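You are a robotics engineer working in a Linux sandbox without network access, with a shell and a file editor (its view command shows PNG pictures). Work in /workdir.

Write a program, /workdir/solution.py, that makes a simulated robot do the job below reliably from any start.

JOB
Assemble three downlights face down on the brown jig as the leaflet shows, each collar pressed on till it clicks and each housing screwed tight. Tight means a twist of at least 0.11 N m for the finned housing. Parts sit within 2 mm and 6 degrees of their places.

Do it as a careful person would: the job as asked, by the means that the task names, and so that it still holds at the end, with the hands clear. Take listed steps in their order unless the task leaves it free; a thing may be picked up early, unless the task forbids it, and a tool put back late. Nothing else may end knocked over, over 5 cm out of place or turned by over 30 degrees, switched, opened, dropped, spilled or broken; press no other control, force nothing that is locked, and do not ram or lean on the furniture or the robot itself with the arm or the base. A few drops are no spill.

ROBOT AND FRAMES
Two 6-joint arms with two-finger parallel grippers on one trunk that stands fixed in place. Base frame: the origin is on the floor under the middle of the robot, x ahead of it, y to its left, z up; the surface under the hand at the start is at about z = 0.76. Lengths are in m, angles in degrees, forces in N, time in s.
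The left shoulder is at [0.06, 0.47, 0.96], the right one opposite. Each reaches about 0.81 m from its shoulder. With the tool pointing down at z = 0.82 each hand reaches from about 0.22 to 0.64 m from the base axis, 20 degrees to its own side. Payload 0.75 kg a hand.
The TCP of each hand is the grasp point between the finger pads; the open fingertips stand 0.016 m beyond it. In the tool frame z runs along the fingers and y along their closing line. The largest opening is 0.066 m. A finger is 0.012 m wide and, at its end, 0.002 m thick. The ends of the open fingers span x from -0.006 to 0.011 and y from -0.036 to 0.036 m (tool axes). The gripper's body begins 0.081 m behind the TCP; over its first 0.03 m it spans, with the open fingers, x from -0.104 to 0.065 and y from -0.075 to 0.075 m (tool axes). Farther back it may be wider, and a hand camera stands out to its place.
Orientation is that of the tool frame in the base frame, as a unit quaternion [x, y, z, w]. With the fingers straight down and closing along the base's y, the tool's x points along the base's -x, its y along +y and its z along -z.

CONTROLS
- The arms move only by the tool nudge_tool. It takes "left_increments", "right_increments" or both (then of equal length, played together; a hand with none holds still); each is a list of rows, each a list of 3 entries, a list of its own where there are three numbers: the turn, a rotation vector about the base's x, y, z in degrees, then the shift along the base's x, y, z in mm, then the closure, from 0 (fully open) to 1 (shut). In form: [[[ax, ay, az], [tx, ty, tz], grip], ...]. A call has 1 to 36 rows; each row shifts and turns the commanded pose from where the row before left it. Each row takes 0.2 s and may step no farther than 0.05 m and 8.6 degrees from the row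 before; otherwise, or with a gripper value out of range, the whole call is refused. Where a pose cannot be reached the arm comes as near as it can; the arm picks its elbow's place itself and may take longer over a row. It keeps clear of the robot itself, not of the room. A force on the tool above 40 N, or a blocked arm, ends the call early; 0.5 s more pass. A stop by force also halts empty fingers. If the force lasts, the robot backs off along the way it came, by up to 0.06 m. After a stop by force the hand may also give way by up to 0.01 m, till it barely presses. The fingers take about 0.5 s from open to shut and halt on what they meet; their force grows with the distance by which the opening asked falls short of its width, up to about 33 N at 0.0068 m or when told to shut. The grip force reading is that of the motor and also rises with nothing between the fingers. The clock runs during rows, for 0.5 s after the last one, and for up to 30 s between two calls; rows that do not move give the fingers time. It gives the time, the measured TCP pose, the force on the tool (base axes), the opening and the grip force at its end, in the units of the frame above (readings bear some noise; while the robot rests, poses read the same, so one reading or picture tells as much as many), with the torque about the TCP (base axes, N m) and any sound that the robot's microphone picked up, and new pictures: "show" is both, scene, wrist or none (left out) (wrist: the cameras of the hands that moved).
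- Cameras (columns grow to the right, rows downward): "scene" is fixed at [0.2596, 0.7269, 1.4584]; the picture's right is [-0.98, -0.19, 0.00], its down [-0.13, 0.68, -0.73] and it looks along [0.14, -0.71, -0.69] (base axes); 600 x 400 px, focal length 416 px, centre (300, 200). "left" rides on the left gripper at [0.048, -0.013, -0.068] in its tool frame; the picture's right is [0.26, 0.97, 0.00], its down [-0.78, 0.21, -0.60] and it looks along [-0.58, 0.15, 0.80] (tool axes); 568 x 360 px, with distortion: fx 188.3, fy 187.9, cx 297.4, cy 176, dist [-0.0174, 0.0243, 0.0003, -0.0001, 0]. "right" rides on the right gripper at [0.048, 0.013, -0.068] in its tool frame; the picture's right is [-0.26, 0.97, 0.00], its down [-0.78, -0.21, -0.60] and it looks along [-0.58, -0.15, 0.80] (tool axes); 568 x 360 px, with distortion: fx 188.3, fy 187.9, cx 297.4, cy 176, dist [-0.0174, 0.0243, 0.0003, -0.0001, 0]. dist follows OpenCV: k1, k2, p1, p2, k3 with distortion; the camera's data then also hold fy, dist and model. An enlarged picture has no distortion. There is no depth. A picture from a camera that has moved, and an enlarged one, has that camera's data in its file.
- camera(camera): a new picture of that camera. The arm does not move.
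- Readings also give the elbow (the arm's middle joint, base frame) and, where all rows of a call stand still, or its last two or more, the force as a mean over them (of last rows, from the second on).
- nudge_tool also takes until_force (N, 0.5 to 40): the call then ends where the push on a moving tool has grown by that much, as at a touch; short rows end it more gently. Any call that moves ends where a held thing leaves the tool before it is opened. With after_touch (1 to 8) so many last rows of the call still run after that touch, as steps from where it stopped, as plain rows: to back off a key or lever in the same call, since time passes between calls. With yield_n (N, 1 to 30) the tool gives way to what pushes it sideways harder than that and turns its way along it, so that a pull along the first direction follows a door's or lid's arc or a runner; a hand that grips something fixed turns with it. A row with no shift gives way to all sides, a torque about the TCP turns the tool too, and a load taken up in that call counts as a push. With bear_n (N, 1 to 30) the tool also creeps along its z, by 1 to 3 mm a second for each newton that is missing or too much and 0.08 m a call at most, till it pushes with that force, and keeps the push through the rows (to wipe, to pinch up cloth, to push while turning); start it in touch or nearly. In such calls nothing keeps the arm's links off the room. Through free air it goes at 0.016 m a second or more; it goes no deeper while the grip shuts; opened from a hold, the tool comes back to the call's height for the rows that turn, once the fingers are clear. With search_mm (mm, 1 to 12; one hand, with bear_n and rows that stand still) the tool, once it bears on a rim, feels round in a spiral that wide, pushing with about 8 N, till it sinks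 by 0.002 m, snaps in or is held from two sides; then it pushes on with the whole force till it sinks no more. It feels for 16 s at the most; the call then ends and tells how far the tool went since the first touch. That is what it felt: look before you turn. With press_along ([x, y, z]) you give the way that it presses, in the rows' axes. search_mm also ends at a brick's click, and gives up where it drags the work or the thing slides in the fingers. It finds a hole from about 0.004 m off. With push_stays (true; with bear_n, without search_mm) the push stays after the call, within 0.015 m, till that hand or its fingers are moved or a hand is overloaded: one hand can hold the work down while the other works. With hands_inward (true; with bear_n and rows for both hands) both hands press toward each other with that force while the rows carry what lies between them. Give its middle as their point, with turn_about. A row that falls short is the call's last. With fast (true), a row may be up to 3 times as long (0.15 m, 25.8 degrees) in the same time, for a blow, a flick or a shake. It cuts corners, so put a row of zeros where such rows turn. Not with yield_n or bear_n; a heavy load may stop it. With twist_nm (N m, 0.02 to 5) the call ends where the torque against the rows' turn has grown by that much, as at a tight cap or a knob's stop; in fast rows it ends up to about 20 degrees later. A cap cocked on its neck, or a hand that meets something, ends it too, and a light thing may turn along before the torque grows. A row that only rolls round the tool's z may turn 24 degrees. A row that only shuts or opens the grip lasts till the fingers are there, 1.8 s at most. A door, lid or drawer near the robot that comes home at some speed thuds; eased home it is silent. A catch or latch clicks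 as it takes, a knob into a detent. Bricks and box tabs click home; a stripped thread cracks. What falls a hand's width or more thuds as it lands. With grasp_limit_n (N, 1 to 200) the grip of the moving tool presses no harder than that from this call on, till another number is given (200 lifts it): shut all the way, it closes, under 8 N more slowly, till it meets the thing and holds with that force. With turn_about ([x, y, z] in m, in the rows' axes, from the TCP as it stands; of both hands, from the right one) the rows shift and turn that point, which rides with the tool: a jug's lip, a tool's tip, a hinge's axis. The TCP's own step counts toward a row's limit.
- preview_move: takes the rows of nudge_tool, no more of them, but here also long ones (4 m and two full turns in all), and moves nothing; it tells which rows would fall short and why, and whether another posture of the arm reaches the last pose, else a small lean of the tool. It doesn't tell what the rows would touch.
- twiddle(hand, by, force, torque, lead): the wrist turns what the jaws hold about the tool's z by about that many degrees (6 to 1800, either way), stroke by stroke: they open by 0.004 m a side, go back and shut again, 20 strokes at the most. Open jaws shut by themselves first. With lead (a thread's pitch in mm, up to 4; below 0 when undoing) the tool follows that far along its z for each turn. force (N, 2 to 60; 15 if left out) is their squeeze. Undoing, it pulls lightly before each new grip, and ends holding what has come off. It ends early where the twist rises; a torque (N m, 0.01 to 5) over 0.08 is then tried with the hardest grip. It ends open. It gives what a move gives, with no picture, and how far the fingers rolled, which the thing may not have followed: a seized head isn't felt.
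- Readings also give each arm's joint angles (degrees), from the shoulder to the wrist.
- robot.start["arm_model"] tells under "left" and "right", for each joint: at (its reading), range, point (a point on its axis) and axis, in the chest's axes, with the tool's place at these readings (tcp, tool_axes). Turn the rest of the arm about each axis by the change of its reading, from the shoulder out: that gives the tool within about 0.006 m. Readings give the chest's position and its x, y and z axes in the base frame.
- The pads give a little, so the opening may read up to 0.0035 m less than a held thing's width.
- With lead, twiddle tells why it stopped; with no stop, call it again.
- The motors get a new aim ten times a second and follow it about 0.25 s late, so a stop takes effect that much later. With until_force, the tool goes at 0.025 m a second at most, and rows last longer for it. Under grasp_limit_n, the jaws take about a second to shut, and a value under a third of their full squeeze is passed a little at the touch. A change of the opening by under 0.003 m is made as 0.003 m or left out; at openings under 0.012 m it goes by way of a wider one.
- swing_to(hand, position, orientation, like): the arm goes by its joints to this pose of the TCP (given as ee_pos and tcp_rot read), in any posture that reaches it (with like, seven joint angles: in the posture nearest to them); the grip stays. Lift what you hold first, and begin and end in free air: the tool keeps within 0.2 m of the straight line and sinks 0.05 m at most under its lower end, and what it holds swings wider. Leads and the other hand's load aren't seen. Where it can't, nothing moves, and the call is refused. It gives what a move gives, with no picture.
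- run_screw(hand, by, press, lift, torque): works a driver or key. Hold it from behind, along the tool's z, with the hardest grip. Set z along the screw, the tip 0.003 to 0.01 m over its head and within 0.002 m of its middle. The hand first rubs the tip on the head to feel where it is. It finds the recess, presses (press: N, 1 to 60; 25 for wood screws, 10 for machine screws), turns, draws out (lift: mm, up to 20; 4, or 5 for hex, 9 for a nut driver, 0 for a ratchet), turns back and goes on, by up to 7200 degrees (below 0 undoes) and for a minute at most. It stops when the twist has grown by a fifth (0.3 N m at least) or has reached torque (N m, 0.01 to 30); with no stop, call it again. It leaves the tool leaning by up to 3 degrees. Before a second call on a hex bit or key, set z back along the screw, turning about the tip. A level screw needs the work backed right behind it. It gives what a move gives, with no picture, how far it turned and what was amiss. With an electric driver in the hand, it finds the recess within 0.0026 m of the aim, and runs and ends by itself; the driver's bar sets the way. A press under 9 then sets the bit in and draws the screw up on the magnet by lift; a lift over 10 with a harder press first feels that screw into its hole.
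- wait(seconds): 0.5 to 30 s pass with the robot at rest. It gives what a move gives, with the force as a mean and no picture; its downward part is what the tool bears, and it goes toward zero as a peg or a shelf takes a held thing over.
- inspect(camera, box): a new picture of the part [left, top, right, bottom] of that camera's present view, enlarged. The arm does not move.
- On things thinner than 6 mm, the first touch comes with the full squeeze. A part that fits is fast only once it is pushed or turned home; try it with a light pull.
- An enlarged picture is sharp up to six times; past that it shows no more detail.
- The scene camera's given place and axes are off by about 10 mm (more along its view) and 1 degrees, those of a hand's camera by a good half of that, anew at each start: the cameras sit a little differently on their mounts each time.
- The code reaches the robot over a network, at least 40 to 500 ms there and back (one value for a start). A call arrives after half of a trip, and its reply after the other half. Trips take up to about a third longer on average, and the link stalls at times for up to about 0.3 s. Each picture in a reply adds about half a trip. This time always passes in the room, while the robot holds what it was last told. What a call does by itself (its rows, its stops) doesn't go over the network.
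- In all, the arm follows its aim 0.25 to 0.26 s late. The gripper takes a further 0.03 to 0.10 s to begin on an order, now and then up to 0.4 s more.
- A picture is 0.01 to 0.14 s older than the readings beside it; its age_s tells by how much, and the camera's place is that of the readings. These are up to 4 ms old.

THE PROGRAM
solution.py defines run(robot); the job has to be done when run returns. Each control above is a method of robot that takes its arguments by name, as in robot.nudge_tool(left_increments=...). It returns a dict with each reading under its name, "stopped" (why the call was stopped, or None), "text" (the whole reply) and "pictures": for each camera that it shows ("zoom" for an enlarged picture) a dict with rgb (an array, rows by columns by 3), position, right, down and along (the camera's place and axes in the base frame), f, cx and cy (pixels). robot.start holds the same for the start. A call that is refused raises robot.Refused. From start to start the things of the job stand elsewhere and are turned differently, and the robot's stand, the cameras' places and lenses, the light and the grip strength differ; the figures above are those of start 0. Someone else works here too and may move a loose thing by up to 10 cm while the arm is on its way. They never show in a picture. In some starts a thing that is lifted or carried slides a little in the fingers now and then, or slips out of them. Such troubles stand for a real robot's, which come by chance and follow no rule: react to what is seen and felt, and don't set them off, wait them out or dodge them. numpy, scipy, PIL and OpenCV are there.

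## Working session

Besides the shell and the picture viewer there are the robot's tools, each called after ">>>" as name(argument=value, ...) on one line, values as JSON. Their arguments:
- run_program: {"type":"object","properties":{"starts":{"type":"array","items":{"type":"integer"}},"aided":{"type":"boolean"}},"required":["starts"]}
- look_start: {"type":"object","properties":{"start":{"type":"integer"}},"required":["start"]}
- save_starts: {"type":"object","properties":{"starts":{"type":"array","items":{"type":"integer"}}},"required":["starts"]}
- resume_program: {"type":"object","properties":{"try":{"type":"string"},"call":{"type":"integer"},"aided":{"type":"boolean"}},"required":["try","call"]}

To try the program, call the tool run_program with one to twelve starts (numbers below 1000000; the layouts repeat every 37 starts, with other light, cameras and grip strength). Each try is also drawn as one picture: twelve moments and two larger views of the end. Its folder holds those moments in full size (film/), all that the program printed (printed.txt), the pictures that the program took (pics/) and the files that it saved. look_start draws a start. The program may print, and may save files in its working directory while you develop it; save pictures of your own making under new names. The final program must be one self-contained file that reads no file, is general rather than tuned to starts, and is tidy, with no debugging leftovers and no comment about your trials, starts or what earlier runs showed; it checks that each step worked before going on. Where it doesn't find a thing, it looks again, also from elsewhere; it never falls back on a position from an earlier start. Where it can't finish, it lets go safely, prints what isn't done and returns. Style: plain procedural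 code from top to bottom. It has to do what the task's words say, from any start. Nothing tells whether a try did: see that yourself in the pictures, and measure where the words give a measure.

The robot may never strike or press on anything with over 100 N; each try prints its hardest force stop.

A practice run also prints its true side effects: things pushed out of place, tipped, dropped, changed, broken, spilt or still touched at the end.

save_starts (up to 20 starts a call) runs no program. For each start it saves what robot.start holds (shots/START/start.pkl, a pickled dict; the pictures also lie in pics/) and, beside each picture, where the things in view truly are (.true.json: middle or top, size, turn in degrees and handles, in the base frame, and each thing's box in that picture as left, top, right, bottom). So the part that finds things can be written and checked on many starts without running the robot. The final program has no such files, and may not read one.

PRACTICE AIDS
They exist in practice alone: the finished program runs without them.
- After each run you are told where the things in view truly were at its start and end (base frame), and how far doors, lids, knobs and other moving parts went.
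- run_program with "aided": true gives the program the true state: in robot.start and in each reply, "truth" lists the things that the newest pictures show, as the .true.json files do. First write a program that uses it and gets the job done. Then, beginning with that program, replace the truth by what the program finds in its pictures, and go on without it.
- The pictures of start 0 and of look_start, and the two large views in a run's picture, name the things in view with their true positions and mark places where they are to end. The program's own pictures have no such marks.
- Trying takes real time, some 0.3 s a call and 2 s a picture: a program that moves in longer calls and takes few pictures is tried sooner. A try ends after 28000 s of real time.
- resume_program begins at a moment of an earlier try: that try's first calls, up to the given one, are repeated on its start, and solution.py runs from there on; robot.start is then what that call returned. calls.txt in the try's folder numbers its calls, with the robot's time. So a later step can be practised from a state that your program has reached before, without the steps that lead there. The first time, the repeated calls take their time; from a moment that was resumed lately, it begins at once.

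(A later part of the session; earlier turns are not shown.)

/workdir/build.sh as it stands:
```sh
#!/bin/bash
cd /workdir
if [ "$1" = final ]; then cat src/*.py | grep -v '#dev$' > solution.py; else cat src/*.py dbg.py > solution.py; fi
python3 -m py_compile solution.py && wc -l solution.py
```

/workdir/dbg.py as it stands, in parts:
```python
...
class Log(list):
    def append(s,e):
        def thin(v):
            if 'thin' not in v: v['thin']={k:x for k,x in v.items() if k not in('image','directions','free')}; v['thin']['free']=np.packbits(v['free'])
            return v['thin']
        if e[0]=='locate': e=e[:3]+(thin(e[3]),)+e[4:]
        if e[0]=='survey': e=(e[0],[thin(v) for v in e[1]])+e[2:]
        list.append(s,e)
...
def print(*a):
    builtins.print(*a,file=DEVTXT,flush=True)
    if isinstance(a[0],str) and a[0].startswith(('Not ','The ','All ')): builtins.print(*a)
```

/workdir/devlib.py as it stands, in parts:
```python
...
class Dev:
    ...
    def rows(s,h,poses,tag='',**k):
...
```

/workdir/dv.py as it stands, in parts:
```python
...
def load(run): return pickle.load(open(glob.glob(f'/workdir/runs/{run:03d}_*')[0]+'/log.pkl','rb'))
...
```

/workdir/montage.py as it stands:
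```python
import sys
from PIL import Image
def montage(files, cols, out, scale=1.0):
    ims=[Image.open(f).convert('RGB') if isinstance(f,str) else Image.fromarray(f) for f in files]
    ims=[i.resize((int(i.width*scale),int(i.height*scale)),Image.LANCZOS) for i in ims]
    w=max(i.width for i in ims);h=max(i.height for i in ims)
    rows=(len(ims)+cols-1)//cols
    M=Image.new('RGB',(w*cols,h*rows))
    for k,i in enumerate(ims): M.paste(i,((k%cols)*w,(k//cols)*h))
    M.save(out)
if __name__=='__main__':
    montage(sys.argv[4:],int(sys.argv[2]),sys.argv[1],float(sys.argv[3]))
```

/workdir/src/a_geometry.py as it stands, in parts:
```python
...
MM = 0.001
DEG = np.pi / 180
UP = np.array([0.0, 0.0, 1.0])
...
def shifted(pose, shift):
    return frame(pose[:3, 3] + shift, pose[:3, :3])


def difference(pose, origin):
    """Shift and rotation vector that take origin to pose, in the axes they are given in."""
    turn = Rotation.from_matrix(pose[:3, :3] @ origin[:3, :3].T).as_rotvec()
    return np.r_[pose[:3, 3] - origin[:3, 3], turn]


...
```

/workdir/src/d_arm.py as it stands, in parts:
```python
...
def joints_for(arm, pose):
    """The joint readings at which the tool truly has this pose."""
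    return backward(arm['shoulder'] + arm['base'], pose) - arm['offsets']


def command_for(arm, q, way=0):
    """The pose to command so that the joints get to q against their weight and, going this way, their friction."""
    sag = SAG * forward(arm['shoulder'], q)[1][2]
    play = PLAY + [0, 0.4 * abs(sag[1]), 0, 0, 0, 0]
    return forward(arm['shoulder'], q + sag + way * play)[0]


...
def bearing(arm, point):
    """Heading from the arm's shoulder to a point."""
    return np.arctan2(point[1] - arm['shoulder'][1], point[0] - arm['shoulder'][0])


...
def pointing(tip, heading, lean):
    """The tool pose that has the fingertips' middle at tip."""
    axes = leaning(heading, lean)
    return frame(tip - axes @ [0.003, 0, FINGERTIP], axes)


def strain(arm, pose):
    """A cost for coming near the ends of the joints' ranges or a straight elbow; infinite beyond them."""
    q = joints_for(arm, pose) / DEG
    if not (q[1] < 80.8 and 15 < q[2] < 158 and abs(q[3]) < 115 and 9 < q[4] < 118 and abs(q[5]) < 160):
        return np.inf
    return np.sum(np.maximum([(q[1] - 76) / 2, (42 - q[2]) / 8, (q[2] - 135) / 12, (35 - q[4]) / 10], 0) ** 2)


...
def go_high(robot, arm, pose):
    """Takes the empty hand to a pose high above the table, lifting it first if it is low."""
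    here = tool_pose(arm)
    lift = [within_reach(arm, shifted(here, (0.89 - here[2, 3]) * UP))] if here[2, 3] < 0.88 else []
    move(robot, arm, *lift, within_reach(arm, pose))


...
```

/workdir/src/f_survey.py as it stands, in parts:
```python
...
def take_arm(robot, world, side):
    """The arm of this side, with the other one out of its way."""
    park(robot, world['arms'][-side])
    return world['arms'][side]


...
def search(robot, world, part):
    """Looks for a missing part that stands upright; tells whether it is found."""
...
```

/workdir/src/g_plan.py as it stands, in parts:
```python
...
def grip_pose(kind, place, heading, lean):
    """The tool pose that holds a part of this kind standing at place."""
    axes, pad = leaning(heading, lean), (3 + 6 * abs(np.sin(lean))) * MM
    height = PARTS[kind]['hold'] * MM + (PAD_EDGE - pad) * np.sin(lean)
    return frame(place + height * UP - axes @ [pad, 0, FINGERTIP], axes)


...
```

```bash
cd /workdir && cat src/i_*.py; cat dbg.py; cat exp_right.py
```

```text
# ---------------------------------------------------------------- the job

FASTENINGS = {'collar': press_home, 'housing': screw_tight}


def take(robot, world, part, carry):
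    """Fetches a part for a carry that has been planned; tells whether it is in the fingers."""
    print(part['kind'], part['pose'][:3, 3], carry['arm']['name'], round(carry['cost'], 1), np.round([carry['heading'] / DEG, carry['end heading'] / DEG, carry['lean'] / DEG]), carry['place'], CLOCK())  #dev
    take_arm(robot, world, carry['arm']['side'])
    held = fetch(robot, world, part, carry)
    part['carries'] += held
    return held


def set_upright(robot, world, part):
    """Finds a fallen part and tips it, a quarter turn at a time, till it is seen to stand the right way up."""
    for _ in range(10):
        if part['pose'] is None and not find_fallen(robot, world, part):
            return
        if part['kind'] in STEPS:
            part['fallen'] = False
            return
        print(f'The {part["kind"]} is being set upright.')
        carry, lie = plan_righting(world, part), SHAPES[part['kind']]['lie']
        if carry['cost'] >= BLOCKED:
            return
        if not is_toppled(part['kind']):
            part['pose'] = part['pose'] @ frame(turn=(carry['heading'] + np.pi - heading_of(part['pose'])) * UP)
        if take(robot, world, part, carry):
            arm, part['kind'] = carry['arm'], carry['then']
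            arm['held'] = arm['held'] @ lie @ inverse(SHAPES[part['kind']].get('lie', np.eye(4)))
            set_down(robot, world, carry)
            if part['kind'] in STEPS and part['pose'] is not None:
                part['last seen'] = part['pose'][:3, 3]
                examine(robot, world, part, part['last seen'])


def is_ready(part):
    return part['pose'] is not None and not part['fallen']


def make_ready(robot, world, part):
    """Sees to it that a part's place is known and that it stands upright; tells whether it does."""
    if part['fallen']:
        set_upright(robot, world, part)
    elif part['pose'] is None:
        search(robot, world, part)
    return is_ready(part)


def set_aside(robot, world, part):
    """Moves a loose part to a roomy place."""
    for _ in range(3):
        carry = plan_carry(world, part) if make_ready(robot, world, part) else None
        if carry is None or carry['cost'] >= BLOCKED:
            return
        if take(robot, world, part, carry):
            set_down(robot, world, carry)
            if is_ready(part):
                return


def clear_the_way(robot, world, kind):
    """Before a step, moves the parts that it would shut in, and those that are in the way of its own."""
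    built = [{'kind': kind, 'pose': seat_pose(world, kind, station), 'station': station} for station in (-1, 0, 1)]
    later = {**world, 'parts': world['parts'] + built}
    for part in loose_parts(world):
        if part['pose'] is None or awkwardness(later, part) < HARD:
            continue
        for _ in range(2):
            neighbour = part['pose'] is not None and worst_neighbour(world, part)
            if neighbour:
                set_aside(robot, world, neighbour)
        if part['pose'] is not None and awkwardness(later, part) > max(HARD, awkwardness(world, part) + 3):
            set_aside(robot, world, part)


def fit_one(robot, world, kind, stations):
    """Fits one part of a kind at one of these stations; returns that station, or None if it didn't work out."""
    loose = [part for part in world['parts'] if upright(part['kind']) == kind and part['station'] is None]
    for _ in range(14):
        if not any(is_ready(part) for part in loose) and not make_ready(robot, world, loose[0]):
            return None
        plans = [(plan_carry(world, part, station), part, station)
                 for part in loose if is_ready(part) for station in stations]
        carry, part, station = min(plans, key=lambda plan: plan[0]['cost'])
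        if carry['cost'] >= BLOCKED:
            print('The plan is blocked', kind, carry['cost'])  #dev
            return None
        arm, loose = carry['arm'], [part]
        if not take(robot, world, part, carry):
            continue
        if carry['place'] is not None:
            set_down(robot, world, carry)
            continue
        if not insert(robot, world, carry, station):
            if still_held(arm):
                print(f'The {kind} does not go onto its seat and is put down for a new grip.')
                put_away(robot, world, arm)
            continue
        let_go(robot, arm)
        stations = [station]
        if not is_seated(robot, world, arm, part, station):
            print(f'The {kind} does not sit right and is fitted anew.')
            continue
        part['station'] = station
        part['pose'] = frame(seat_pose(world, kind, station)[:3, 3], heading_of(part['pose']) * UP)
        if kind not in FASTENINGS or FASTENINGS[kind](robot, world, part):
            return station
        print(f'The {kind} could not be fastened and is fitted anew.')
        part['station'] = None
    return None


def assemble(robot, world):
    """Calibrates, finds the parts, and does each of the leaflet's steps at all stations; ends at one that fails."""
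    arms = world['arms']
    for arm in arms.values():
        relax(robot, arm)
    for side in (1, -1):
        world['jig'] = calibrate(robot, take_arm(robot, world, side), world['jig'])
        if world['jig'] is None:
            return
    views = look_over(robot, world, table_grid(world))
    LOG.append(('survey', views, world['jig'], {k: dict(a) for k, a in arms.items()}))  #dev
    world['leaflet'] = find_leaflet(world, views)
    find_parts(world, views)
    for part in world['parts']:
        if part['pose'] is None and not search(robot, world, part):
            break
    for kind in STEPS:
        clear_the_way(robot, world, kind)
        stations = [0, 1, -1]
        while stations:
            station = fit_one(robot, world, kind, stations[:1] if kind == 'housing' else stations)
            if station is None:
                return
            stations.remove(station)


def withdraw(robot, world):
    """Puts down whatever is still held, and takes both hands clear."""
    for arm in sorted(world['arms'].values(), key=lambda arm: arm['parked']):
        if still_held(arm):
            put_away(robot, world, arm)
        park(robot, arm)


def report(world):
    """Prints what isn't done."""
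    for kind in STEPS:
        missing = sum(upright(part['kind']) == kind and part['station'] is None for part in world['parts'])
        if missing:
            print(f'Not done: {missing} of 3 of the kind "{kind}" not fitted.')
    if all(part['station'] is not None for part in world['parts']):
        print('All three downlights are assembled.')


def run(robot):
    robot = Spy(robot)  #dev
    parts = [{'kind': kind, 'pose': None, 'last seen': AHEAD, 'station': None, 'fallen': False, 'carries': 0,
              'guesses': 0} for kind in STEPS for _ in range(3)]
    arms = {1: new_arm(robot.start, 'left'), -1: new_arm(robot.start, 'right')}
    world = {'arms': arms, 'parts': parts, 'jig': None, 'leaflet': None, 'poor views': []}
    WORLD.append(world)  #dev
    for stage in (assemble, withdraw):
        try:
            stage(robot, world)
        except Exception as error:  # whatever ends the work, the hands still have to let go and come clear
            print('The work was broken off:', repr(error))
            print('The trace', __import__('traceback').format_exc())  #dev
        finally:  #dev
            save()  #dev
    report(world)

import pickle,time
class Log(list):
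    def append(s,e):
        def thin(v):
            if 'thin' not in v: v['thin']={k:x for k,x in v.items() if k not in('image','directions','free')}; v['thin']['free']=np.packbits(v['free'])
            return v['thin']
        if e[0]=='locate': e=e[:3]+(thin(e[3]),)+e[4:]
        if e[0]=='survey': e=(e[0],[thin(v) for v in e[1]])+e[2:]
        list.append(s,e)
LOG=Log(); TAG=['']; WORLD=[]; LAST={}
np.set_printoptions(precision=2,suppress=True,linewidth=200)
def slim(x,memo):
    if isinstance(x,dict):
        if id(x) not in memo:
            memo[id(x)]={}; memo[id(x)].update({k:slim(v,memo) for k,v in x.items() if k not in('image','directions','solid')})
        return memo[id(x)]
    if isinstance(x,(list,tuple)): return [slim(v,memo) for v in x]
    return x
def save(): pickle.dump(slim(list(LOG)+[('world',WORLD[0])],{}),open('log.pkl','wb'))
class Spy:
    def __init__(s,r): s.r=r; s.start=r.start; s.Refused=r.Refused; LAST['robot']=r; LAST['n']=0
    def __getattr__(s,n):
        def f(**k):
            r=getattr(s.r,n)(**k); LAST['n']+=1
            if 'clock' in r: LAST['clock']=r['clock']
            if n=='inspect' and 'truth' in r: LOG.append(('truth',r['truth']))
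            if 'truth' in r: LAST['truth']=r['truth']
            for l in r.get('text','').split('\n'):
                if l.startswith('heard'): print('   HEARD',l)
            return r
        return f
def CLOCK(): return f"t={LAST.get('clock')} call={LAST['n']} cpu={time.process_time():.0f}"
def TRUTH(pose):
    if 'truth' not in LAST: return ''
    T=LAST['truth']; T=T['things'] if isinstance(T,dict) else T
    b=np.mean([a['base'] for a in WORLD[0]['arms'].values()],0); p=pose[:3,3]-b
    return ' '.join(f"{t['name'].split()[-1][:3]}({t['centre'][0]*1e3:.0f},{t['centre'][1]*1e3:.0f},{t['foot_top_z'][0]*1e3-760:.0f}-{t['foot_top_z'][1]*1e3-760:.0f},t{t['tilt']}"+(f",y{t['yaw']:.0f})" if t['name'][0] in 'tf' else ')') for t in sorted(T,key=lambda t:t['centre'][2]) if np.hypot(t['centre'][0]-p[0],t['centre'][1]-p[1])<0.03)
DEVTXT=open('dev.txt','w'); import builtins
def print(*a):
    builtins.print(*a,file=DEVTXT,flush=True)
    if isinstance(a[0],str) and a[0].startswith(('Not ','The ','All ')): builtins.print(*a)
NAME={'ring':'trim','bowl':'small bowl','lens':'spot','collar':'small collar','led':'led','housing':'finned'}
def without(world,part): return {**world,'parts':[p for p in world['parts'] if p is not part]}
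def topple(robot,world,kind,skip=()):
    """lays a part of this kind on its side by the program's own means, run backward"""
    best={'cost':np.inf}; side='toppled '+kind
    for part in [p for p in world['parts'] if p['kind']==kind and not any(p is s for s in skip)]:
        w=without(world,part)
        for arm in world['arms'].values():
            take_c=grip_costs(world,arm,kind,part['pose'][:3,3],0,STEEP)[:,0]
            if take_c.min()>=best['cost']: continue
            for place in resting_places(w,side,part['pose'][:3,3]):
                lv=grip_costs(w,arm,side,place,0,BACKWARD)[:,0]; c=take_c.min()+lv.min()+20*(place[0]<0.29)
                if c<best['cost']: best={'cost':c,'arm':arm,'heading':HEADINGS[take_c.argmin()],'end heading':HEADINGS[lv.argmin()],'lean':50*DEG,'place':place,'part':part}
    part,arm=best['part'],best['arm']
    part['pose']=frame(part['pose'][:3,3],best['heading']*UP)
    if not take(robot,world,part,best): return None
    part['kind']=side; arm['held']=arm['held']@inverse(SHAPES[side]['lie'])
    set_down(robot,world,best); part['fallen']=True
    return part
def verdict(robot,world,part,what):
    if part['pose'] is not None:
        look_over(robot,world,[part['pose'][:2,3]])
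    print('The verdict',what,part['kind'],'ready' if is_ready(part) else 'NOT READY',part['pose'] is not None and TRUTH(part['pose']),CLOCK())
def experiment(robot,world):
    if 'preview' in TESTS:
        arm=world['arms'][-1]; here=tool_pose(arm,None)
        goal=forward(arm['shoulder'],joints_for(arm,grip_pose('toppled collar',np.array([0.26,-0.06,0.76]),110*DEG,-40*DEG)))[0]
        d=difference(goal,arm['aim']); print('The preview',robot.preview_move(right_increments=[[(d[3:]/DEG).tolist(),(d[:3]/MM).tolist(),0]])['text'][:600])
    for test in TESTS:
        if test=='preview': continue
        kind,how=test.split()
        part=topple(robot,world,kind)
        if part is None or part['pose'] is None: print('The toppling failed',kind); continue
        if how=='lost': lose(part)
        if how=='reversed':
            lie=SHAPES[part['kind']]['lie']; mid=frame(apply(lie,SHAPES[kind]['top']/2*UP)*[1,1,0])
            part['pose']=part['pose']@mid@frame(turn=np.pi*UP)@inverse(mid)
        make_ready(robot,world,part); verdict(robot,world,part,test)
```

```bash
cd /workdir && cat fl3.py; cat fl.py; cat runs/062_start1015/printed.txt | head -20; cat st.py | head -60
```

```text
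from fl import *
import re,collections
P=pickle.load(open('runs/062_start1015/prev.pkl','rb'))
print(collections.Counter(re.sub(r'[-\d.]+','#',t[-1])[:90] for t in P).most_common(4))
bad=np.array(["robot's body" in t[-1] and 'row 2' in t[-1] for t in P]); print(bad.sum(),len(bad))
short=np.array([float(m[1]) if (m:=re.search(r'short by ([\d.]+)',t[-1])) else 0 for t in P])
# a sphere (or two) in the tool frame against a box x<X, z<Z
import itertools
res=[]
G=np.array([t[6] for t in P])
def dist(pts,X,Z):
    w=np.einsum('nij,pj->npi',G[:,:3,:3],pts)+G[:,None,:3,3]
    d=np.stack([w[...,0]-X,w[...,2]-Z],-1)
    return (np.linalg.norm(np.maximum(d,0),axis=-1)+np.minimum(d.max(-1),0)).min(1)
def sep(d):
    ths=np.sort(d); err=[((d<=t)!=bad).sum() for t in ths]; k=np.argmin(err); return err[k],ths[k],d[bad].max(),(d[~bad]<d[bad].max()).sum()
for X in np.arange(0.14,0.26,0.01):
  for Z in np.arange(0.72,0.82,0.01):
    res.append((sep(dist(BODY,X,Z)),'BODY',X,Z))
    for x in (-0.04,-0.02,0,0.02):
      for z in (-0.08,-0.1,-0.12,-0.14):
        res.append((sep(dist(np.array([[x,0,z]]),X,Z)),(x,z),X,Z))
res.sort(key=lambda r:r[0][0])
for r in res[:5]+[r for r in res if r[1]=='BODY'][:3]: print(np.array(r[0])*[1,1e3,1e3,1],r[1],round(r[2],2),round(r[3],2))
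for lean in (50,43,32,21,-40):
    s=np.array([abs(t[4]/DEG-lean)<1 for t in P]); print(lean,s.sum(),bad[s].sum(),max([t[2][0] for t,b in zip(P,bad&s) if b],default=0))
import pickle,os,cv2,numpy as np,glob
src=''.join(l for f in sorted(glob.glob('src/*.py')) for l in open(f) if not l.rstrip().endswith('#dev'))
exec(src)
np.set_printoptions(precision=2,suppress=True,linewidth=200)
from montage import montage
def fat(v):
    v=dict(v); v['image']=smooth(v['rgb'],0.8); v['directions']=edge_directions(smooth(v['rgb'],1.4),0.1)
    if v['free'].ndim==1: v['free']=np.unpackbits(v['free'])[:v['rgb'].shape[0]*v['rgb'].shape[1]].reshape(v['rgb'].shape[:2])
    return v
def overlay(v,kind,pose,size=380,text=''):
    pts=project(v,apply(pose,exposed_edges(v,SHAPES[kind],pose)[0]))[0]
    c=(pts.min(0)+pts.max(0))/2; h=(pts.max(0)-pts.min(0)).max()*0.62; s=size/2/h
    im=cv2.warpAffine(v['rgb'],np.array([[s,0,size/2-s*c[0]],[0,s,size/2-s*c[1]]]),(size,size),flags=cv2.INTER_CUBIC)
    for p in (pts-c)*s+size/2: cv2.circle(im,(int(p[0]),int(p[1])),1,(255,0,0),-1)
    cv2.putText(im,text,(3,14),0,0.45,(255,255,0),1); return im
"""st.py run: compact digest of dev.txt"""
import re,glob,sys,numpy as np
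def vec(s): return np.array([float(x) for x in s.split()])
for f in sorted(glob.glob(f'runs/{int(sys.argv[1]):03d}_*/dev.txt')):
    out=[]; odd=[]; found=[]
    for l in open(f):
        m=re.match(r'(ring|bowl|lens|collar|led|housing) \[.*?\] (\w+) (\S+) \[(.*?)\] (\S+)',l)
        if m: out.append(f" {m[1][:3]}:{m[2][0]}{vec(m[4])[2]:.0f}"+('' if m[5]=='None' else '>')); last=l
        elif l.startswith('found'): found.append(float(l.split()[2]))
        elif l.startswith('   down'): out[-1]+='d'
        elif l.startswith('   slid'): out[-1]+='s'
        elif l.startswith('   aim') and 'REP' in l: out[-1]+='/'
        elif l.startswith('   miss'): out[-1]+='m'
        elif 'POOR' in l: out[-1]+='P'
        elif 'LOOSE' in l: out[-1]+='L'
        elif l.startswith('   press'): out[-1]+='p'
        elif l.startswith('   tight'): out[-1]+='T'+l.split()[2]
        elif l.startswith('   after'):
            o=float(re.search(r'off (\S+)',l)[1])
            if o>1.0: out[-1]+=f'[{o}]'
        elif l.startswith('The') or 'REFUSED' in l or 'Not' in l: out[-1:]=[(out[-1] if out else '')+' !'+l.strip()[:40]+'!']
        elif 'STOPPED' in l and 'torque' not in l and 'twist' not in l and 'left the tool' not in l: out[-1:]=[(out[-1] if out else '')+' S:'+l.strip()[8:70]]
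        elif 'HEARD' in l and not re.search('snap|click',l): out[-1]+=' H:'+l.strip()[12:50]
    print(f.split('/')[1],f'found {len(found)}',''.join(out),last.split()[-1])
```

```bash
cd /workdir && cat runs/061_start1015/dev.txt | cut -c1-200 | head -150
```

```text
The preview right hand would fall short: row 1 (row 1: the arm would meet the robot's body; short by 0.024 m and 6.0 degrees; no clear posture reaches the last pose from here; it does with the tool tu
lens [ 0.34 -0.08  0.76] right 0.7 [ 10. 100.  50.] [ 0.29 -0.09  0.76] t=148.4 call=4 cpu=0
     fetch  lens 0.93 [ 0.17 -1.36 -0.7  -0.03 -0.21  0.  ]
     fetch  lens 0.86 [-0.19 -0.4  -0.02 -0.02  0.   -0.  ]
   width 0.0252 [-1.14  0.65 -0.09 -0.36 -0.04  0.21]
     held  toppled lens 0.82 [-0.03  0.1   0.56 -0.05 -0.01  0.24]
   set down [-0.53 -1.67 -1.85]
The toppled lens is being set upright.
toppled lens [ 0.29 -0.1   0.76] right 7.0 [100.  60.   0.] [0.26 0.04 0.76] t=179.4 call=19 cpu=3
     fetch  toppled lens 0.66 [-1.66  0.61 -1.02 -0.25 -0.06 -0.02]
     fetch  toppled lens 0.66 [ 0.13  0.03 -0.11 -0.08 -0.01 -0.03]
   width 0.0252 [-0.17  0.77  0.07  0.15  0.05 -0.07]
     held  toppled lens 0.85 [ 0.05  0.17 -1.42 -1.01  0.56  0.  ]
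   set down [-0.64 -0.65 -2.05]
The toppled lens is being set upright.
toppled lens [0.26 0.04 0.76] left 3.3 [-120.  -90.  -40.] [0.31 0.07 0.76] t=204.0 call=32 cpu=5
     fetch  toppled lens 0.65 [-0.36  0.46 -0.61 -0.55  0.31 -0.07]
     fetch  toppled lens 0.66 [-0.18  0.06 -0.41 -0.21  0.12 -0.  ]
   miss [ -1.35  -2.44 -48.68]
   miss [ -0.69  -2.86 -49.63]
   miss [ -0.97  -1.44 -49.98]
   miss [ -1.67   0.6  -48.43]
   width 0.0151 [-0.7   0.93 49.35  1.34 -0.45  0.14]
The grip on the toppled lens has missed.
The fallen lens is looked for.
   lead 0.58 [260.38  39.07 760.  ]
   lead 0.38 [204.69 -77.68 760.  ]
   lead 0.37 [198.11  16.07 760.  ]
   lead 0.37 [207.   139.29 760.  ]
   lead 0.35 [197.92 -14.96 760.  ]
   lead 0.34 [207.23  97.79 760.  ]
   lead 0.33 [197.51 -41.1  760.  ]
   lead 0.33 [206.83 166.84 760.  ]
   lead 0.32 [198.52  73.68 760.  ]
   lead 0.3 [462.85 145.73 772.  ]
     examine  lens 0.15 [-0.02 -0.05  0.02 -0.01  0.01  0.  ]
     examine LOOSE lens 0.25 [ -0.43  -1.82   4.43 -21.14  13.52  -0.42]
   POOR view lens 0.15
     examine  lens 0.11 [-1.68 -2.5  -0.13  0.02 -0.02 -0.  ]
     examine LOOSE lens 0.16 [  2.06  -0.2    4.15 -25.3    3.2   -0.66]
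   POOR view lens 0.11
   way lens [0.15 0.11] [258.96  38.31 760.07] 0 len(261,48,-6-32,t90)
     examine  toppled lens 0.71 [ 0.04  0.12 -0.39 -0.16  0.09  0.02]
     examine  toppled lens 0.67 [-0.07 -0.35 -0.29 -0.36  0.21 -0.17]
   way toppled lens [0.71 0.67] [259.84  38.43 757.19] -120 len(261,48,-6-32,t90)
     examine  upturned lens 0.2 [-0.78  0.64 -0.18  0.02  0.06  0.  ]
     examine LOOSE upturned lens 0.24 [-2.05  0.55  3.12 -6.73 16.64 -0.2 ]
   POOR view upturned lens 0.2
     examine  upturned lens 0.19 [-1.67 -2.08 -0.31  0.03  0.01  0.  ]
     examine LOOSE upturned lens 0.21 [-1.31 -2.15 -2.29 27.31 -3.1  -0.65]
   POOR view upturned lens 0.19
   way upturned lens [0.2  0.19] [260.44  40.41 759.92] 0 len(261,48,-6-32,t90)
The toppled lens is being set upright.
toppled lens [0.26 0.04 0.76] left 3.3 [-120.  -90.  -40.] [0.31 0.07 0.76] t=321.3 call=70 cpu=51
     fetch  toppled lens 0.66 [-0.19  0.59  1.43 -0.49  0.28 -0.09]
     fetch  toppled lens 0.66 [ 0.23  0.06  0.24 -0.14  0.08 -0.05]
   miss [  1.1   -3.25 -48.66]
   miss [  1.    -1.08 -48.72]
   miss [  0.08   0.24 -48.55]
   miss [  0.26  -0.43 -48.57]
   width 0.0151 [ 0.06  0.07 48.12  0.53 -0.74  0.67]
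The grip on the toppled lens has missed.
The fallen lens is looked for.
   lead 0.58 [260.44  38.81 760.  ]
   lead 0.38 [205.74 -70.07 760.  ]
   lead 0.37 [197.46 101.8  760.  ]
   lead 0.37 [206.9  144.79 760.  ]
   lead 0.35 [197.85 -10.56 760.  ]
   lead 0.34 [197.38 -39.26 760.  ]
   lead 0.33 [ 195.36 -100.5   760.  ]
   lead 0.33 [419.37 145.73 772.  ]
   lead 0.32 [207.09  34.36 760.  ]
   lead 0.3 [462.31 146.46 772.  ]
   lead 0.3 [198.36  71.23 760.  ]
     examine  lens 0.14 [ 3.19  1.33 -0.1   0.01  0.01  0.  ]
     examine LOOSE lens 0.23 [  5.57   0.08   0.89  19.93 -27.18  -0.99]
   POOR view lens 0.14
     examine  lens 0.17 [-0.12  0.08 -0.17  0.01 -0.   -0.  ]
     examine LOOSE lens 0.24 [ 1.94  2.07  5.07 14.46 -6.72  0.07]
   POOR view lens 0.17
   way lens [0.17 0.14] [258.55  38.59 759.92] 0 len(261,48,-6-32,t90)
     examine  toppled lens 0.93 [ 0.03 -0.04 -0.11  0.04 -0.02 -0.01]
     examine  toppled lens 0.93 [-0.43  0.16 -0.73 -0.12  0.07 -0.14]
   way toppled lens [0.93 0.93] [260.11  39.45 758.69] 60 len(261,48,-6-32,t90)
     examine  upturned lens 0.22 [-0.36  0.31  0.16 -0.05 -0.13 -0.  ]
     examine LOOSE upturned lens 0.22 [  0.32  -0.84  -2.54 -18.75   9.44   0.01]
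   POOR view upturned lens 0.22
     examine  upturned lens 0.21 [-0.54  0.71  0.11  0.02  0.01  0.  ]
     examine LOOSE upturned lens 0.22 [-1.64 -1.67  6.27  8.24 -9.04 -0.06]
   POOR view upturned lens 0.21
   way upturned lens [0.22 0.21] [260.76  39.38 760.24] 0 len(261,48,-6-32,t90)
The toppled lens is being set upright.
toppled lens [0.26 0.04 0.76] right 6.5 [60. 90.  0.] [ 0.26 -0.14  0.76] t=451.0 call=108 cpu=98
     fetch  toppled lens 0.65 [-0.1  -0.96 -1.11  0.01  0.   -0.04]
     fetch  toppled lens 0.65 [-0.09 -0.09  0.02  0.01 -0.    0.02]
     fetch LOOSE toppled lens 0.63 [ 0.64  1.18  0.05  3.9  -2.25  0.17]
   width 0.0255 [-0.42 -0.47 -1.14 -0.07  0.16  0.08]
     held  toppled lens 0.57 [-0.03 -0.1  -0.58 -0.6  -0.01 -0.71]
     held LOOSE toppled lens 0.63 [-3.11  1.13  1.97  6.29 16.39 -1.55]
   set down [ 0.19 -0.64 -1.69]
The toppled lens is being set upright.
toppled lens [ 0.26 -0.14  0.76] right 3.2 [ 89.  30. -40.] [ 0.26 -0.05  0.76] t=496.7 call=123 cpu=101
     fetch  toppled lens 0.84 [-0.23 -0.45 -0.97 -0.05 -0.    0.52]
     fetch  toppled lens 0.86 [ 0.11 -0.01 -0.47 -0.04  0.    0.02]
   width 0.0255 [-0.47 -1.21 -1.   -0.31  0.06 -0.12]
     held  lens 0.76 [ 0.25  0.24  0.65  0.43 -0.85  0.  ]
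   set down [ 0.59 -0.26 53.68]
     examine  lens 0.92 [ 0.01 -0.01 -0.03 -0.   -0.02 -0.  ]
     examine  lens 0.91 [0.23 0.21 0.23 0.01 0.01 0.  ]
   way lens [0.92 0.91] [262.26 -49.01 759.45] 0 len(262,-41,0-10,t0)
     examine  toppled lens 0.16 [ 8.35 -0.74  0.61 -0.05  0.14  0.04]
     examine LOOSE toppled lens 0.33 [  2.25  -6.07   0.97 -18.49  12.64  -8.7 ]
   POOR view toppled lens 0.16
     examine  toppled lens 0.36 [-0.1   0.06  0.07 -0.02  0.02  0.57]
     examine LOOSE toppled lens 0.51 [ -4.01  -8.07  -3.44 -14.95  27.42  -5.73]
   POOR view toppled lens 0.36
   way toppled lens [0.36 0.16] [258.27 -43.87 760.23] 42 len(262,-41,0-10,t0)
     examine  upturned lens 0.52 [-0.14 -0.27 -0.35 -0.3  -0.25 -0.05]
     examine LOOSE upturned lens 0.52 [-0.06 -0.31 -0.49 -0.38 -0.65  0.73]
   POOR view upturned lens 0.52
     examine  upturned lens 0.53 [ 0.12  0.02 -0.2   0.05 -0.22  0.  ]
     examine LOOSE upturned lens 0.54 [  0.88   0.22   1.51   3.3  -17.06  -0.74]
   POOR view upturned lens 0.53
   way upturned lens [0.53 0.52] [262.58 -48.77 757.7 ] 0 len(262,-41,0-10,t0)
The verdict lens reversed lens ready len(262,-41,0-10,t0) t=571.9 call=149 cpu=112
led [ 0.36 -0.01  0.76] left 0.9 [ -20. -100.   50.] [0.34 0.18 0.76] t=571.9 call=149 cpu=112
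     fetch  led 0.83 [-0.26  0.07  0.31  0.02  0.03 -0.  ]
     fetch  led 0.79 [-0.36 -0.14  0.03 -0.02  0.    0.  ]
   width 0.0287 [ 0.54 -0.52  0.38 -0.09 -0.08  0.02]
     held  toppled led 0.71 [-0.18 -1.5   0.64 -0.93  0.2  -0.09]
   set down [-0.41  1.31 -0.1 ]
The toppled led is being set upright.
toppled led [0.33 0.17 0.76] left 7.3 [-100.  -80.   15.] [ 0.26 -0.12  0.76] t=604.1 call=164 cpu=114
     fetch  toppled led 0.67 [-1.42  1.77 -0.5   0.26 -0.07 -0.36]
     fetch  toppled led 0.67 [-0.23  0.15 -0.12  0.02 -0.01  0.03]
   width 0.0284 [-0.07 -1.33  0.38 -0.2   0.21 -0.06]
     held  toppled led 0.72 [ 0.2  -0.88  0.28 -0.29 -0.03  0.48]
   set down [ 0.41 -0.01 -0.  ]
The toppled led is being set upright.
toppled led [ 0.26 -0.12  0.76] right 3.1 [100.  30. -40.] [0.34 0.1  0.76] t=631.2 call=178 cpu=117
     fetch  toppled led 0.65 [ 0.29 -1.63 -1.15  0.68  0.12 -0.08]
     fetch LOOSE toppled led 0.45 [-3.72 -3.19 -1.08 -9.42 14.96 -1.08]
     fetch  toppled led 0.71 [ 0.13 -0.13 -0.38  0.14  0.03  0.04]
   miss [  0.07   1.79 -13.7 ]
   miss [  0.08   1.71 -12.74]
   miss [ -0.18   1.32 -12.2 ]
   miss [ -0.61  -0.28 -11.62]
   width 0.0235 [ 0.66 -0.87 13.42 -1.59 -0.09 -0.28]
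The grip on the toppled led has missed.
The fallen led is looked for.
```

```bash
cd /workdir && ls -t *.py | head -8; cat exp2.py | head -40; python3 fl3.py; python3 - <<'E'
import json,glob,numpy as np
xs=[]
for f in glob.glob('shots/*/pics/*scene*.true.json'):
    T=json.load(open(f)); T=T['things'] if isinstance(T,dict) else T
    xs+= [(t['centre'][0],t['centre'][1],t['name'],f.split('/')[1]) for t in T if 'centre' in t and t['name'].split()[0] in('trim','small','spot','led','finned')]
xs.sort(); print(len(xs)); print(xs[:8]); print(xs[-4:])
E
```

```text
fl3.py
solution.py
exp2.py
exp_right.py
exp.py
fl2.py
fl1.py
fl.py
def experiment(robot,world):
    rng=np.random.default_rng(1); out=[]
    for side in (1,-1):
        arm=take_arm(robot,world,side); go_high(robot,arm,pointing(np.array([0.36,side*0.12,0.9]),bearing(arm,np.array([0.36,side*0.12])),0))
        n=0
        while n<260:
            place=np.array([rng.uniform(0.23,0.40),rng.uniform(-0.25,0.25),0.76]); lean=rng.choice([50,50,-40,-40,-40,43,32,21])*DEG
            kind=rng.choice(['toppled lens','toppled housing'] if lean<0 else ['lens','lens','housing'])
            turn=rng.uniform(-1,1)*(112 if lean<0 else 88)*DEG; pose=grip_pose(kind,place,bearing(arm,place)+turn,lean)
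            if not np.isfinite(strain(arm,pose)): continue
            goal=command_for(arm,joints_for(arm,pose)); up=shifted(goal,0.12*UP); rows=[]; prev=arm['aim']
            for g in (up,goal):
                d=difference(g,prev); rows.append([(d[3:]/DEG).tolist(),(d[:3]/MM).tolist(),0]); prev=g
            text=robot.preview_move(**{arm['name']+'_increments':rows})['text']
            out.append((side,kind,place,turn,lean,pose,goal,text)); n+=1
    pickle.dump(out,open('prev.pkl','wb'))
[('every row is in reach', 433), ("left hand would fall short: row # (row #: the arm would meet the robot's body; short by # ", 45), ("right hand would fall short: row # (row #: the arm would meet the robot's body; short by #", 39), ('left hand would fall short: row # (row #: the arm is stretched; short by # m and # degrees', 2)]
84 520
[ 19.   145.13 160.97  42.  ] (-0.02, -0.08) 0.14 0.76
[ 19.   131.32 147.28  42.  ] (-0.02, -0.08) 0.15 0.77
[ 20.   137.92 152.5   38.  ] (-0.02, -0.08) 0.14 0.77
[ 20.   123.79 138.7   38.  ] (-0.02, -0.08) 0.15 0.78
[ 20.   118.37 133.68  43.  ] (-0.02, -0.08) 0.16 0.78
[28.   18.   39.13 52.  ] BODY 0.14 0.81
[30.   18.86 38.23 67.  ] BODY 0.15 0.81
[31.   24.85 48.9  59.  ] BODY 0.14 0.8
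50 129 25 0.29891095920242416
43 73 11 0.2898324466271176
32 73 7 0.2801898234626583
21 99 6 0.24816202878278515
-40 146 35 0.3441698977767196
319
[(0.239, 0.092, 'led module', '17'), (0.243, 0.208, 'small bowl', '11'), (0.243, 0.426, 'small bowl', '1'), (0.244, -0.317, 'led module', '8'), (0.245, -0.182, 'led module', '0'), (0.252, -0.174, 'small collar', '17'), (0.253, -0.087, 'spot lens', '8'), (0.253, 0.008, 'led module', '1')]
[(0.713, -0.367, 'finned housing', '18'), (0.719, -0.218, 'finned housing', '7'), (0.724, -0.293, 'finned housing', '14'), (0.743, -0.366, 'finned housing', '13')]
```

```bash
cd /workdir && cat > fl4.py <<'E'
from fl import *
import re
P=pickle.load(open('runs/062_start1015/prev.pkl','rb'))
bad=np.array(["robot's body" in t[-1] and 'row 2' in t[-1] for t in P])
short=np.array([float(m[1]) if (m:=re.search(r'short by ([\d.]+)',t[-1])) else 0 for t in P])
for t,s in sorted([(t,s) for t,s,b in zip(P,short,bad) if b],key=lambda a:(round(a[0][4]/DEG),a[0][3]*a[0][0])):
    g=t[6]; print(t[0],round(t[4]/DEG),'turn',round(t[3]/DEG*t[0]),'tcp',(g[:3,3]*1e3).round(),'wrist',((g[:3,3]-0.2*g[:3,2])*1e3).round(),re.search(r'short by [^;]*',t[-1])[0][9:])
E
python3 fl4.py
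```

```text
-1 -40 turn -112 tcp [263.  64. 811.] wrist [129.  56. 959.] 0.024 m and 0.0 degrees
1 -40 turn -110 tcp [298. -17. 806.] wrist [172. -27. 960.] 0.022 m and 0.0 degrees
1 -40 turn -109 tcp [323.  28. 804.] wrist [199.   6. 959.] 0.02 m and 0.0 degrees
-1 -40 turn -108 tcp [265. 106. 800.] wrist [130. 103. 948.] 0.035 m and 0.0 degrees
-1 -40 turn -107 tcp [ 311. -197.  799.] wrist [ 195. -141.  952.] 0.029 m and 0.0 degrees
1 -40 turn -107 tcp [328. 168. 799.] wrist [213. 115. 954.] 0.015 m and 0.0 degrees
1 -40 turn -102 tcp [258.  80. 800.] wrist [136.  47. 956.] 0.026 m and 0.0 degrees
-1 -40 turn -101 tcp [217.  22. 807.] wrist [ 85.  31. 957.] 0.026 m and 0.0 degrees
-1 -40 turn -101 tcp [302. -58. 791.] wrist [177. -19. 942.] 0.042 m and 0.0 degrees
1 -40 turn -99 tcp [294. 241. 796.] wrist [195. 164. 952.] 0.03 m and 0.0 degrees
-1 -40 turn -98 tcp [ 291. -117.  788.] wrist [173. -65. 940.] 0.044 m and 0.0 degrees
-1 -40 turn -97 tcp [ 315. -105.  789.] wrist [198. -49. 941.] 0.038 m and 0.0 degrees
1 -40 turn -94 tcp [245. 146. 784.] wrist [134.  89. 940.] 0.041 m and 0.0 degrees
1 -40 turn -94 tcp [271. 181. 784.] wrist [168. 111. 940.] 0.043 m and 0.0 degrees
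1 -40 turn -93 tcp [296. 153. 799.] wrist [193.  82. 955.] 0.028 m and 0.0 degrees
-1 -40 turn -90 tcp [315.  -2. 808.] wrist [196.  55. 959.] 0.019 m and 0.0 degrees
-1 -40 turn -86 tcp [233. -82. 788.] wrist [117. -26. 941.] 0.041 m and 0.0 degrees
1 -40 turn -86 tcp [242. 228. 796.] wrist [151. 142. 952.] 0.03 m and 0.0 degrees
-1 -40 turn -85 tcp [313.  33. 810.] wrist [197.  96. 960.] 0.019 m and 0.0 degrees
1 -40 turn -82 tcp [227. -13. 790.] wrist [115. -68. 946.] 0.039 m and 0.0 degrees
1 -40 turn -81 tcp [312.  36. 790.] wrist [214. -41. 946.] 0.023 m and 0.0 degrees
1 -40 turn -79 tcp [271. 172. 784.] wrist [188.  80. 941.] 0.041 m and 0.0 degrees
1 -40 turn -78 tcp [279.  96. 800.] wrist [188.  11. 957.] 0.026 m and 0.0 degrees
1 -40 turn -75 tcp [266. 131. 785.] wrist [182.  40. 942.] 0.04 m and 0.0 degrees
1 -40 turn -75 tcp [277. 118. 786.] wrist [193.  26. 942.] 0.04 m and 0.0 degrees
1 -40 turn -73 tcp [278. -12. 791.] wrist [183. -93. 948.] 0.035 m and 0.0 degrees
-1 -40 turn -73 tcp [ 241. -214.  796.] wrist [ 163. -114.  951.] 0.033 m and 0.0 degrees
1 -40 turn -72 tcp [223.  60. 800.] wrist [128. -21. 957.] 0.035 m and 0.0 degrees
-1 -40 turn -70 tcp [239.  35. 794.] wrist [135. 112. 946.] 0.038 m and 0.0 degrees
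1 -40 turn -69 tcp [251.  64. 787.] wrist [167. -27. 944.] 0.038 m and 0.0 degrees
1 -40 turn -57 tcp [250.  52. 788.] wrist [184. -52. 945.] 0.038 m and 0.0 degrees
-1 -40 turn -52 tcp [232. -41. 802.] wrist [162.  65. 957.] 0.031 m and 0.0 degrees
-1 -40 turn -48 tcp [ 237. -170.  797.] wrist [194. -52. 952.] 0.033 m and 0.0 degrees
1 -40 turn -42 tcp [227. 187. 783.] wrist [207.  65. 940.] 0.052 m and 0.0 degrees
-1 -40 turn -34 tcp [232. -53. 801.] wrist [199.  68. 957.] 0.033 m and 0.0 degrees
-1 21 turn -31 tcp [231. -94. 789.] wrist [ 229. -170.  974.] 0.028 m and 0.0 degrees
1 21 turn -8 tcp [ 239. -153.  804.] wrist [227. -72. 986.] 0.008 m and 0.0 degrees
1 21 turn 11 tcp [243. -21. 796.] wrist [204.  49. 980.] 0.011 m and 0.0 degrees
1 21 turn 17 tcp [ 247. -124.  801.] wrist [205. -55. 985.] 0.004 m and 0.0 degrees
-1 21 turn 60 tcp [230. -48. 792.] wrist [154. -68. 976.] 0.01 m and 0.0 degrees
1 21 turn 84 tcp [244. 178. 786.] wrist [180. 152. 974.] 0.015 m and 0.0 degrees
1 32 turn 28 tcp [260.  50. 792.] wrist [176. 119. 960.] 0.012 m and 0.0 degrees
-1 32 turn 31 tcp [223.  -9. 793.] wrist [140. -84. 959.] 0.04 m and 0.0 degrees
1 32 turn 40 tcp [241.  69. 790.] wrist [147. 120. 959.] 0.02 m and 0.0 degrees
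1 32 turn 41 tcp [273. 177. 786.] wrist [171. 204. 956.] 0.015 m and 0.0 degrees
-1 32 turn 60 tcp [234. 152. 804.] wrist [124. 116. 967.] 0.011 m and 0.0 degrees
1 32 turn 68 tcp [225. -14. 792.] wrist [121.  -2. 963.] 0.021 m and 0.0 degrees
1 32 turn 80 tcp [225.  70. 788.] wrist [124.  51. 960.] 0.031 m and 0.0 degrees
1 43 turn -28 tcp [246.  60. 789.] wrist [252. 198. 934.] 0.005 m and 0.0 degrees
-1 43 turn -26 tcp [234. 128. 796.] wrist [249. -10. 940.] 0.006 m and 0.0 degrees
1 43 turn 7 tcp [ 234. -159.  804.] wrist [183. -25. 943.] 0.027 m and 0.0 degrees
1 43 turn 20 tcp [256.  -5. 792.] wrist [165.  99. 937.] 0.03 m and 0.0 degrees
-1 43 turn 25 tcp [272.   4. 792.] wrist [169. -89. 935.] 0.004 m and 0.0 degrees
1 43 turn 32 tcp [273. -11. 792.] wrist [160.  68. 938.] 0.025 m and 0.0 degrees
-1 43 turn 40 tcp [ 258. -131.  785.] wrist [ 130. -179.  931.] 0.039 m and 0.0 degrees
-1 43 turn 49 tcp [256. -68. 789.] wrist [ 124. -106.  933.] 0.037 m and 0.0 degrees
-1 43 turn 51 tcp [248. -84. 788.] wrist [ 114. -117.  933.] 0.037 m and 0.0 degrees
1 43 turn 67 tcp [274.  17. 790.] wrist [139.  14. 938.] 0.03 m and 0.0 degrees
-1 43 turn 79 tcp [235. 113. 801.] wrist [ 93. 119. 942.] 0.026 m and 0.0 degrees
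-1 50 turn -32 tcp [226. -99. 819.] wrist [ 244. -249.  951.] 0.014 m and 0.0 degrees
1 50 turn -15 tcp [ 238. -201.  805.] wrist [234. -43. 927.] 0.024 m and 0.0 degrees
1 50 turn 25 tcp [ 264. -196.  803.] wrist [163. -75. 927.] 0.025 m and 0.0 degrees
-1 50 turn 26 tcp [259.  61. 832.] wrist [147. -48. 956.] 0.005 m and 0.0 degrees
-1 50 turn 29 tcp [279.   6. 791.] wrist [155. -86. 917.] 0.008 m and 0.0 degrees
-1 50 turn 29 tcp [268. 220. 808.] wrist [153. 106. 927.] 0.025 m and 0.0 degrees
-1 50 turn 36 tcp [ 280. -187.  821.] wrist [ 132. -228.  949.] 0.014 m and 0.0 degrees
-1 50 turn 38 tcp [238. 118. 798.] wrist [111.  24. 921.] 0.041 m and 0.0 degrees
-1 50 turn 39 tcp [222. 202. 806.] wrist [ 97. 102. 925.] 0.035 m and 0.0 degrees
-1 50 turn 45 tcp [211.  96. 796.] wrist [ 78.  12. 920.] 0.046 m and 0.0 degrees
1 50 turn 49 tcp [271. 126. 823.] wrist [121. 150. 953.] 0.011 m and 0.0 degrees
1 50 turn 51 tcp [243. 166. 821.] wrist [ 93. 187. 951.] 0.012 m and 0.0 degrees
1 50 turn 53 tcp [254. -97. 795.] wrist [110. -44. 923.] 0.04 m and 0.0 degrees
-1 50 turn 53 tcp [239. -25. 828.] wrist [ 90. -70. 954.] 0.009 m and 0.0 degrees
1 50 turn 58 tcp [245. -27. 790.] wrist [ 97.   6. 920.] 0.044 m and 0.0 degrees
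1 50 turn 59 tcp [239. 238. 819.] wrist [ 89. 219. 950.] 0.014 m and 0.0 degrees
1 50 turn 62 tcp [240. 189. 782.] wrist [ 90. 174. 913.] 0.051 m and 0.0 degrees
-1 50 turn 63 tcp [229.  50. 794.] wrist [ 76.  20. 919.] 0.043 m and 0.0 degrees
-1 50 turn 66 tcp [274. 120. 801.] wrist [116. 101. 923.] 0.038 m and 0.0 degrees
1 50 turn 66 tcp [255. 212. 782.] wrist [109. 175. 913.] 0.051 m and 0.0 degrees
1 50 turn 68 tcp [254. 149. 783.] wrist [105. 124. 914.] 0.05 m and 0.0 degrees
1 50 turn 74 tcp [225. 160. 782.] wrist [ 78. 127. 914.] 0.05 m and 0.0 degrees
-1 50 turn 80 tcp [ 236. -219.  820.] wrist [  99. -154.  949.] 0.013 m and 0.0 degrees
-1 50 turn 83 tcp [ 242. -145.  823.] wrist [ 99. -90. 951.] 0.011 m and 0.0 degrees
-1 50 turn 84 tcp [233. -56. 788.] wrist [ 85. -16. 916.] 0.047 m and 0.0 degrees
```

View /workdir/start0/pics/000_scene.png

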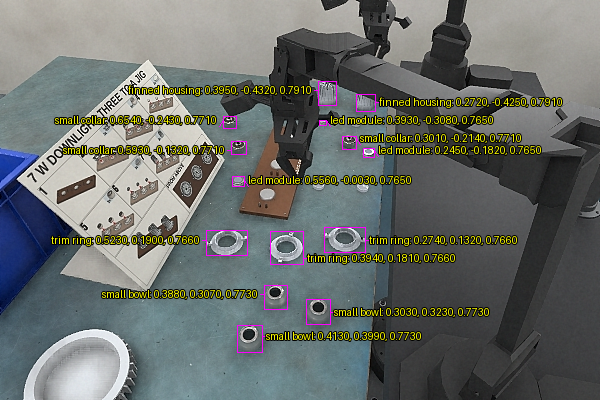

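```bash
cd /workdir && cat > fl5.py <<'E'
from fl import *
import re
P=pickle.load(open('runs/062_start1015/prev.pkl','rb'))
bad=np.array(["robot's body" in t[-1] and 'row 2' in t[-1] for t in P])
short=np.array([float(m[1]) if (m:=re.search(r'short by ([\d.]+)',t[-1])) else 0 for t in P])
G=np.array([t[6] for t in P]); B=G.copy(); B[:,2,3]+=short*bad
def gap(G,p,n):
    S=p[2:].reshape(n,3); pts=np.c_[S[:,0],np.zeros(n),S[:,1]]
    w=np.einsum('nij,pj->npi',G[:,:3,:3],pts)+G[:,None,:3,3]
    d=np.stack([w[...,0]-p[0],w[...,2]-p[1]],-1)
    return (np.linalg.norm(np.maximum(d,0),axis=-1)+np.minimum(d.max(-1),0)-S[:,2]).min(1)
rng=np.random.default_rng(0)
for n in (1,2,3):
    best=None
    for k in range(40):
        p0=np.r_[rng.uniform(0.12,0.22),rng.uniform(0.72,0.8),np.c_[rng.uniform(-.04,.04,n),rng.uniform(-.2,0,n),rng.uniform(.03,.12,n)].ravel()]
        f=lambda p:np.r_[gap(B[bad],p,n),np.minimum(gap(G[~bad],p,n),0)]*1e3
        r=least_squares(f,p0,loss='soft_l1')
        if best is None or r.cost<best.cost: best=r
    g=gap(G,best.x,n)*1e3
    print(n,round(best.cost,1),best.x*1e3,'missed',(g[bad]>0).sum(),g[bad].max().round(1),'false',(g[~bad]<0).sum(),g[~bad].min().round(1))
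E
python3 fl5.py
```

```text
1 459.1 [244.17 914.26  -8.17 -98.57 -12.19] missed 15 33.9 false 13 -12.9
2 206.8 [ 215.    860.7   -40.88 -106.96   23.69   -4.62  -71.35   22.44] missed 6 10.4 false 8 -19.6
3 126.4 [ 208.08  874.73  -39.12 -122.46   23.05   21.45  -89.24    0.46    2.82   20.09   24.49] missed 12 12.6 false 12 -6.2
```

```bash
cd /workdir && cat > exp3.py <<'E'
def experiment(robot,world):
    rng=np.random.default_rng(2); out=[]
    for side in (1,-1):
        arm=take_arm(robot,world,side); go_high(robot,arm,pointing(np.array([0.36,side*0.12,0.9]),bearing(arm,np.array([0.36,side*0.12])),0))
        n=0
        while n<450:
            lean=rng.choice([0,0,8,15,21,32,43,50,50,-40,-40,-40])
            place=np.array([rng.uniform(0.2,0.265) if 0<=lean<=21 else rng.uniform(0.23,0.32) if lean>0 else rng.uniform(0.26,0.37),rng.uniform(-0.45,0.45),0.76]); lean=lean*DEG
            kind=rng.choice(['toppled lens','toppled housing'] if lean<0 else ['lens','lens','bowl'])
            turn=rng.uniform(-1,1)*(112 if lean<0 else 88)*DEG; pose=grip_pose(kind,place,bearing(arm,place)+turn,lean)
            if not np.isfinite(strain(arm,pose)): continue
            goal=command_for(arm,joints_for(arm,pose)); up=shifted(goal,0.12*UP); rows=[]; prev=arm['aim']
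            for g in (up,goal):
                d=difference(g,prev); rows.append([(d[3:]/DEG).tolist(),(d[:3]/MM).tolist(),0]); prev=g
            text=robot.preview_move(**{arm['name']+'_increments':rows})['text']
            out.append((side,kind,place,turn,lean,pose,goal,text)); n+=1
    pickle.dump(out,open('prev.pkl','wb'))
E
python3 mkexp.py exp3.py w1015.pkl
```

```text
(no output)
```

>>> resume_program(try="060_start1015", call=93, aided=true)

```text
start 1015: the program ran to its end; ended at 384 s after 907 calls; force stops 0; side effects: none; picture: runs/063_start1015/film.png
truly, at the start (base frame, m): trim ring middle [0.287, 0.285, 0.766], turned -2.0 degrees; small bowl middle [0.277, 0.446, 0.773], turned -34.0 degrees; led module middle [0.356, 0.001, 0.765], turned -42.0 degrees; trim ring middle [0.408, 0.257, 0.766], turned -103.0 degrees; small bowl middle [0.417, 0.363, 0.773], turned -85.0 degrees; led module middle [0.311, -0.447, 0.765], turned 128.0 degrees; trim ring middle [0.545, 0.23, 0.766], turned 89.0 degrees; small bowl middle [0.429, 0.435, 0.773], turned 77.0 degrees; spot lens middle [0.266, 0.152, 0.765], turned -67.0 degrees; led module middle [0.402, -0.354, 0.765], turned 43.0 degrees; small collar middle [0.303, -0.32, 0.771], turned 126.0 degrees; finned housing middle [0.291, -0.208, 0.791], turned -145.0 degrees; small collar middle [0.367, -0.289, 0.771], turned -174.0 degrees; finned housing middle [0.586, -0.266, 0.791], turned -126.0 degrees; small collar middle [0.506, -0.259, 0.771], turned -4.0 degrees; finned housing middle [0.702, -0.298, 0.791], turned 42.0 degrees
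truly, at the end (base frame, m): trim ring middle [0.287, 0.285, 0.766], turned -2.0 degrees; small bowl middle [0.277, 0.446, 0.773], turned -34.0 degrees; spot lens middle [0.342, -0.076, 0.765], turned 160.0 degrees; led module middle [0.356, 0.001, 0.765], turned -42.0 degrees; trim ring middle [0.408, 0.257, 0.766], turned -103.0 degrees; small bowl middle [0.417, 0.363, 0.773], turned -85.0 degrees; led module middle [0.311, -0.447, 0.765], turned 128.0 degrees; trim ring middle [0.545, 0.23, 0.766], turned 89.0 degrees; small bowl middle [0.429, 0.435, 0.773], turned 77.0 degrees; led module middle [0.402, -0.354, 0.765], turned 43.0 degrees; small collar middle [0.303, -0.32, 0.771], turned 126.0 degrees; finned housing middle [0.291, -0.208, 0.791], turned -145.0 degrees; small collar middle [0.367, -0.289, 0.771], turned -174.0 degrees; finned housing middle [0.586, -0.266, 0.791], turned -126.0 degrees; small collar middle [0.506, -0.259, 0.771], turned -4.0 degrees; finned housing middle [0.702, -0.298, 0.791], turned 42.0 degrees
```

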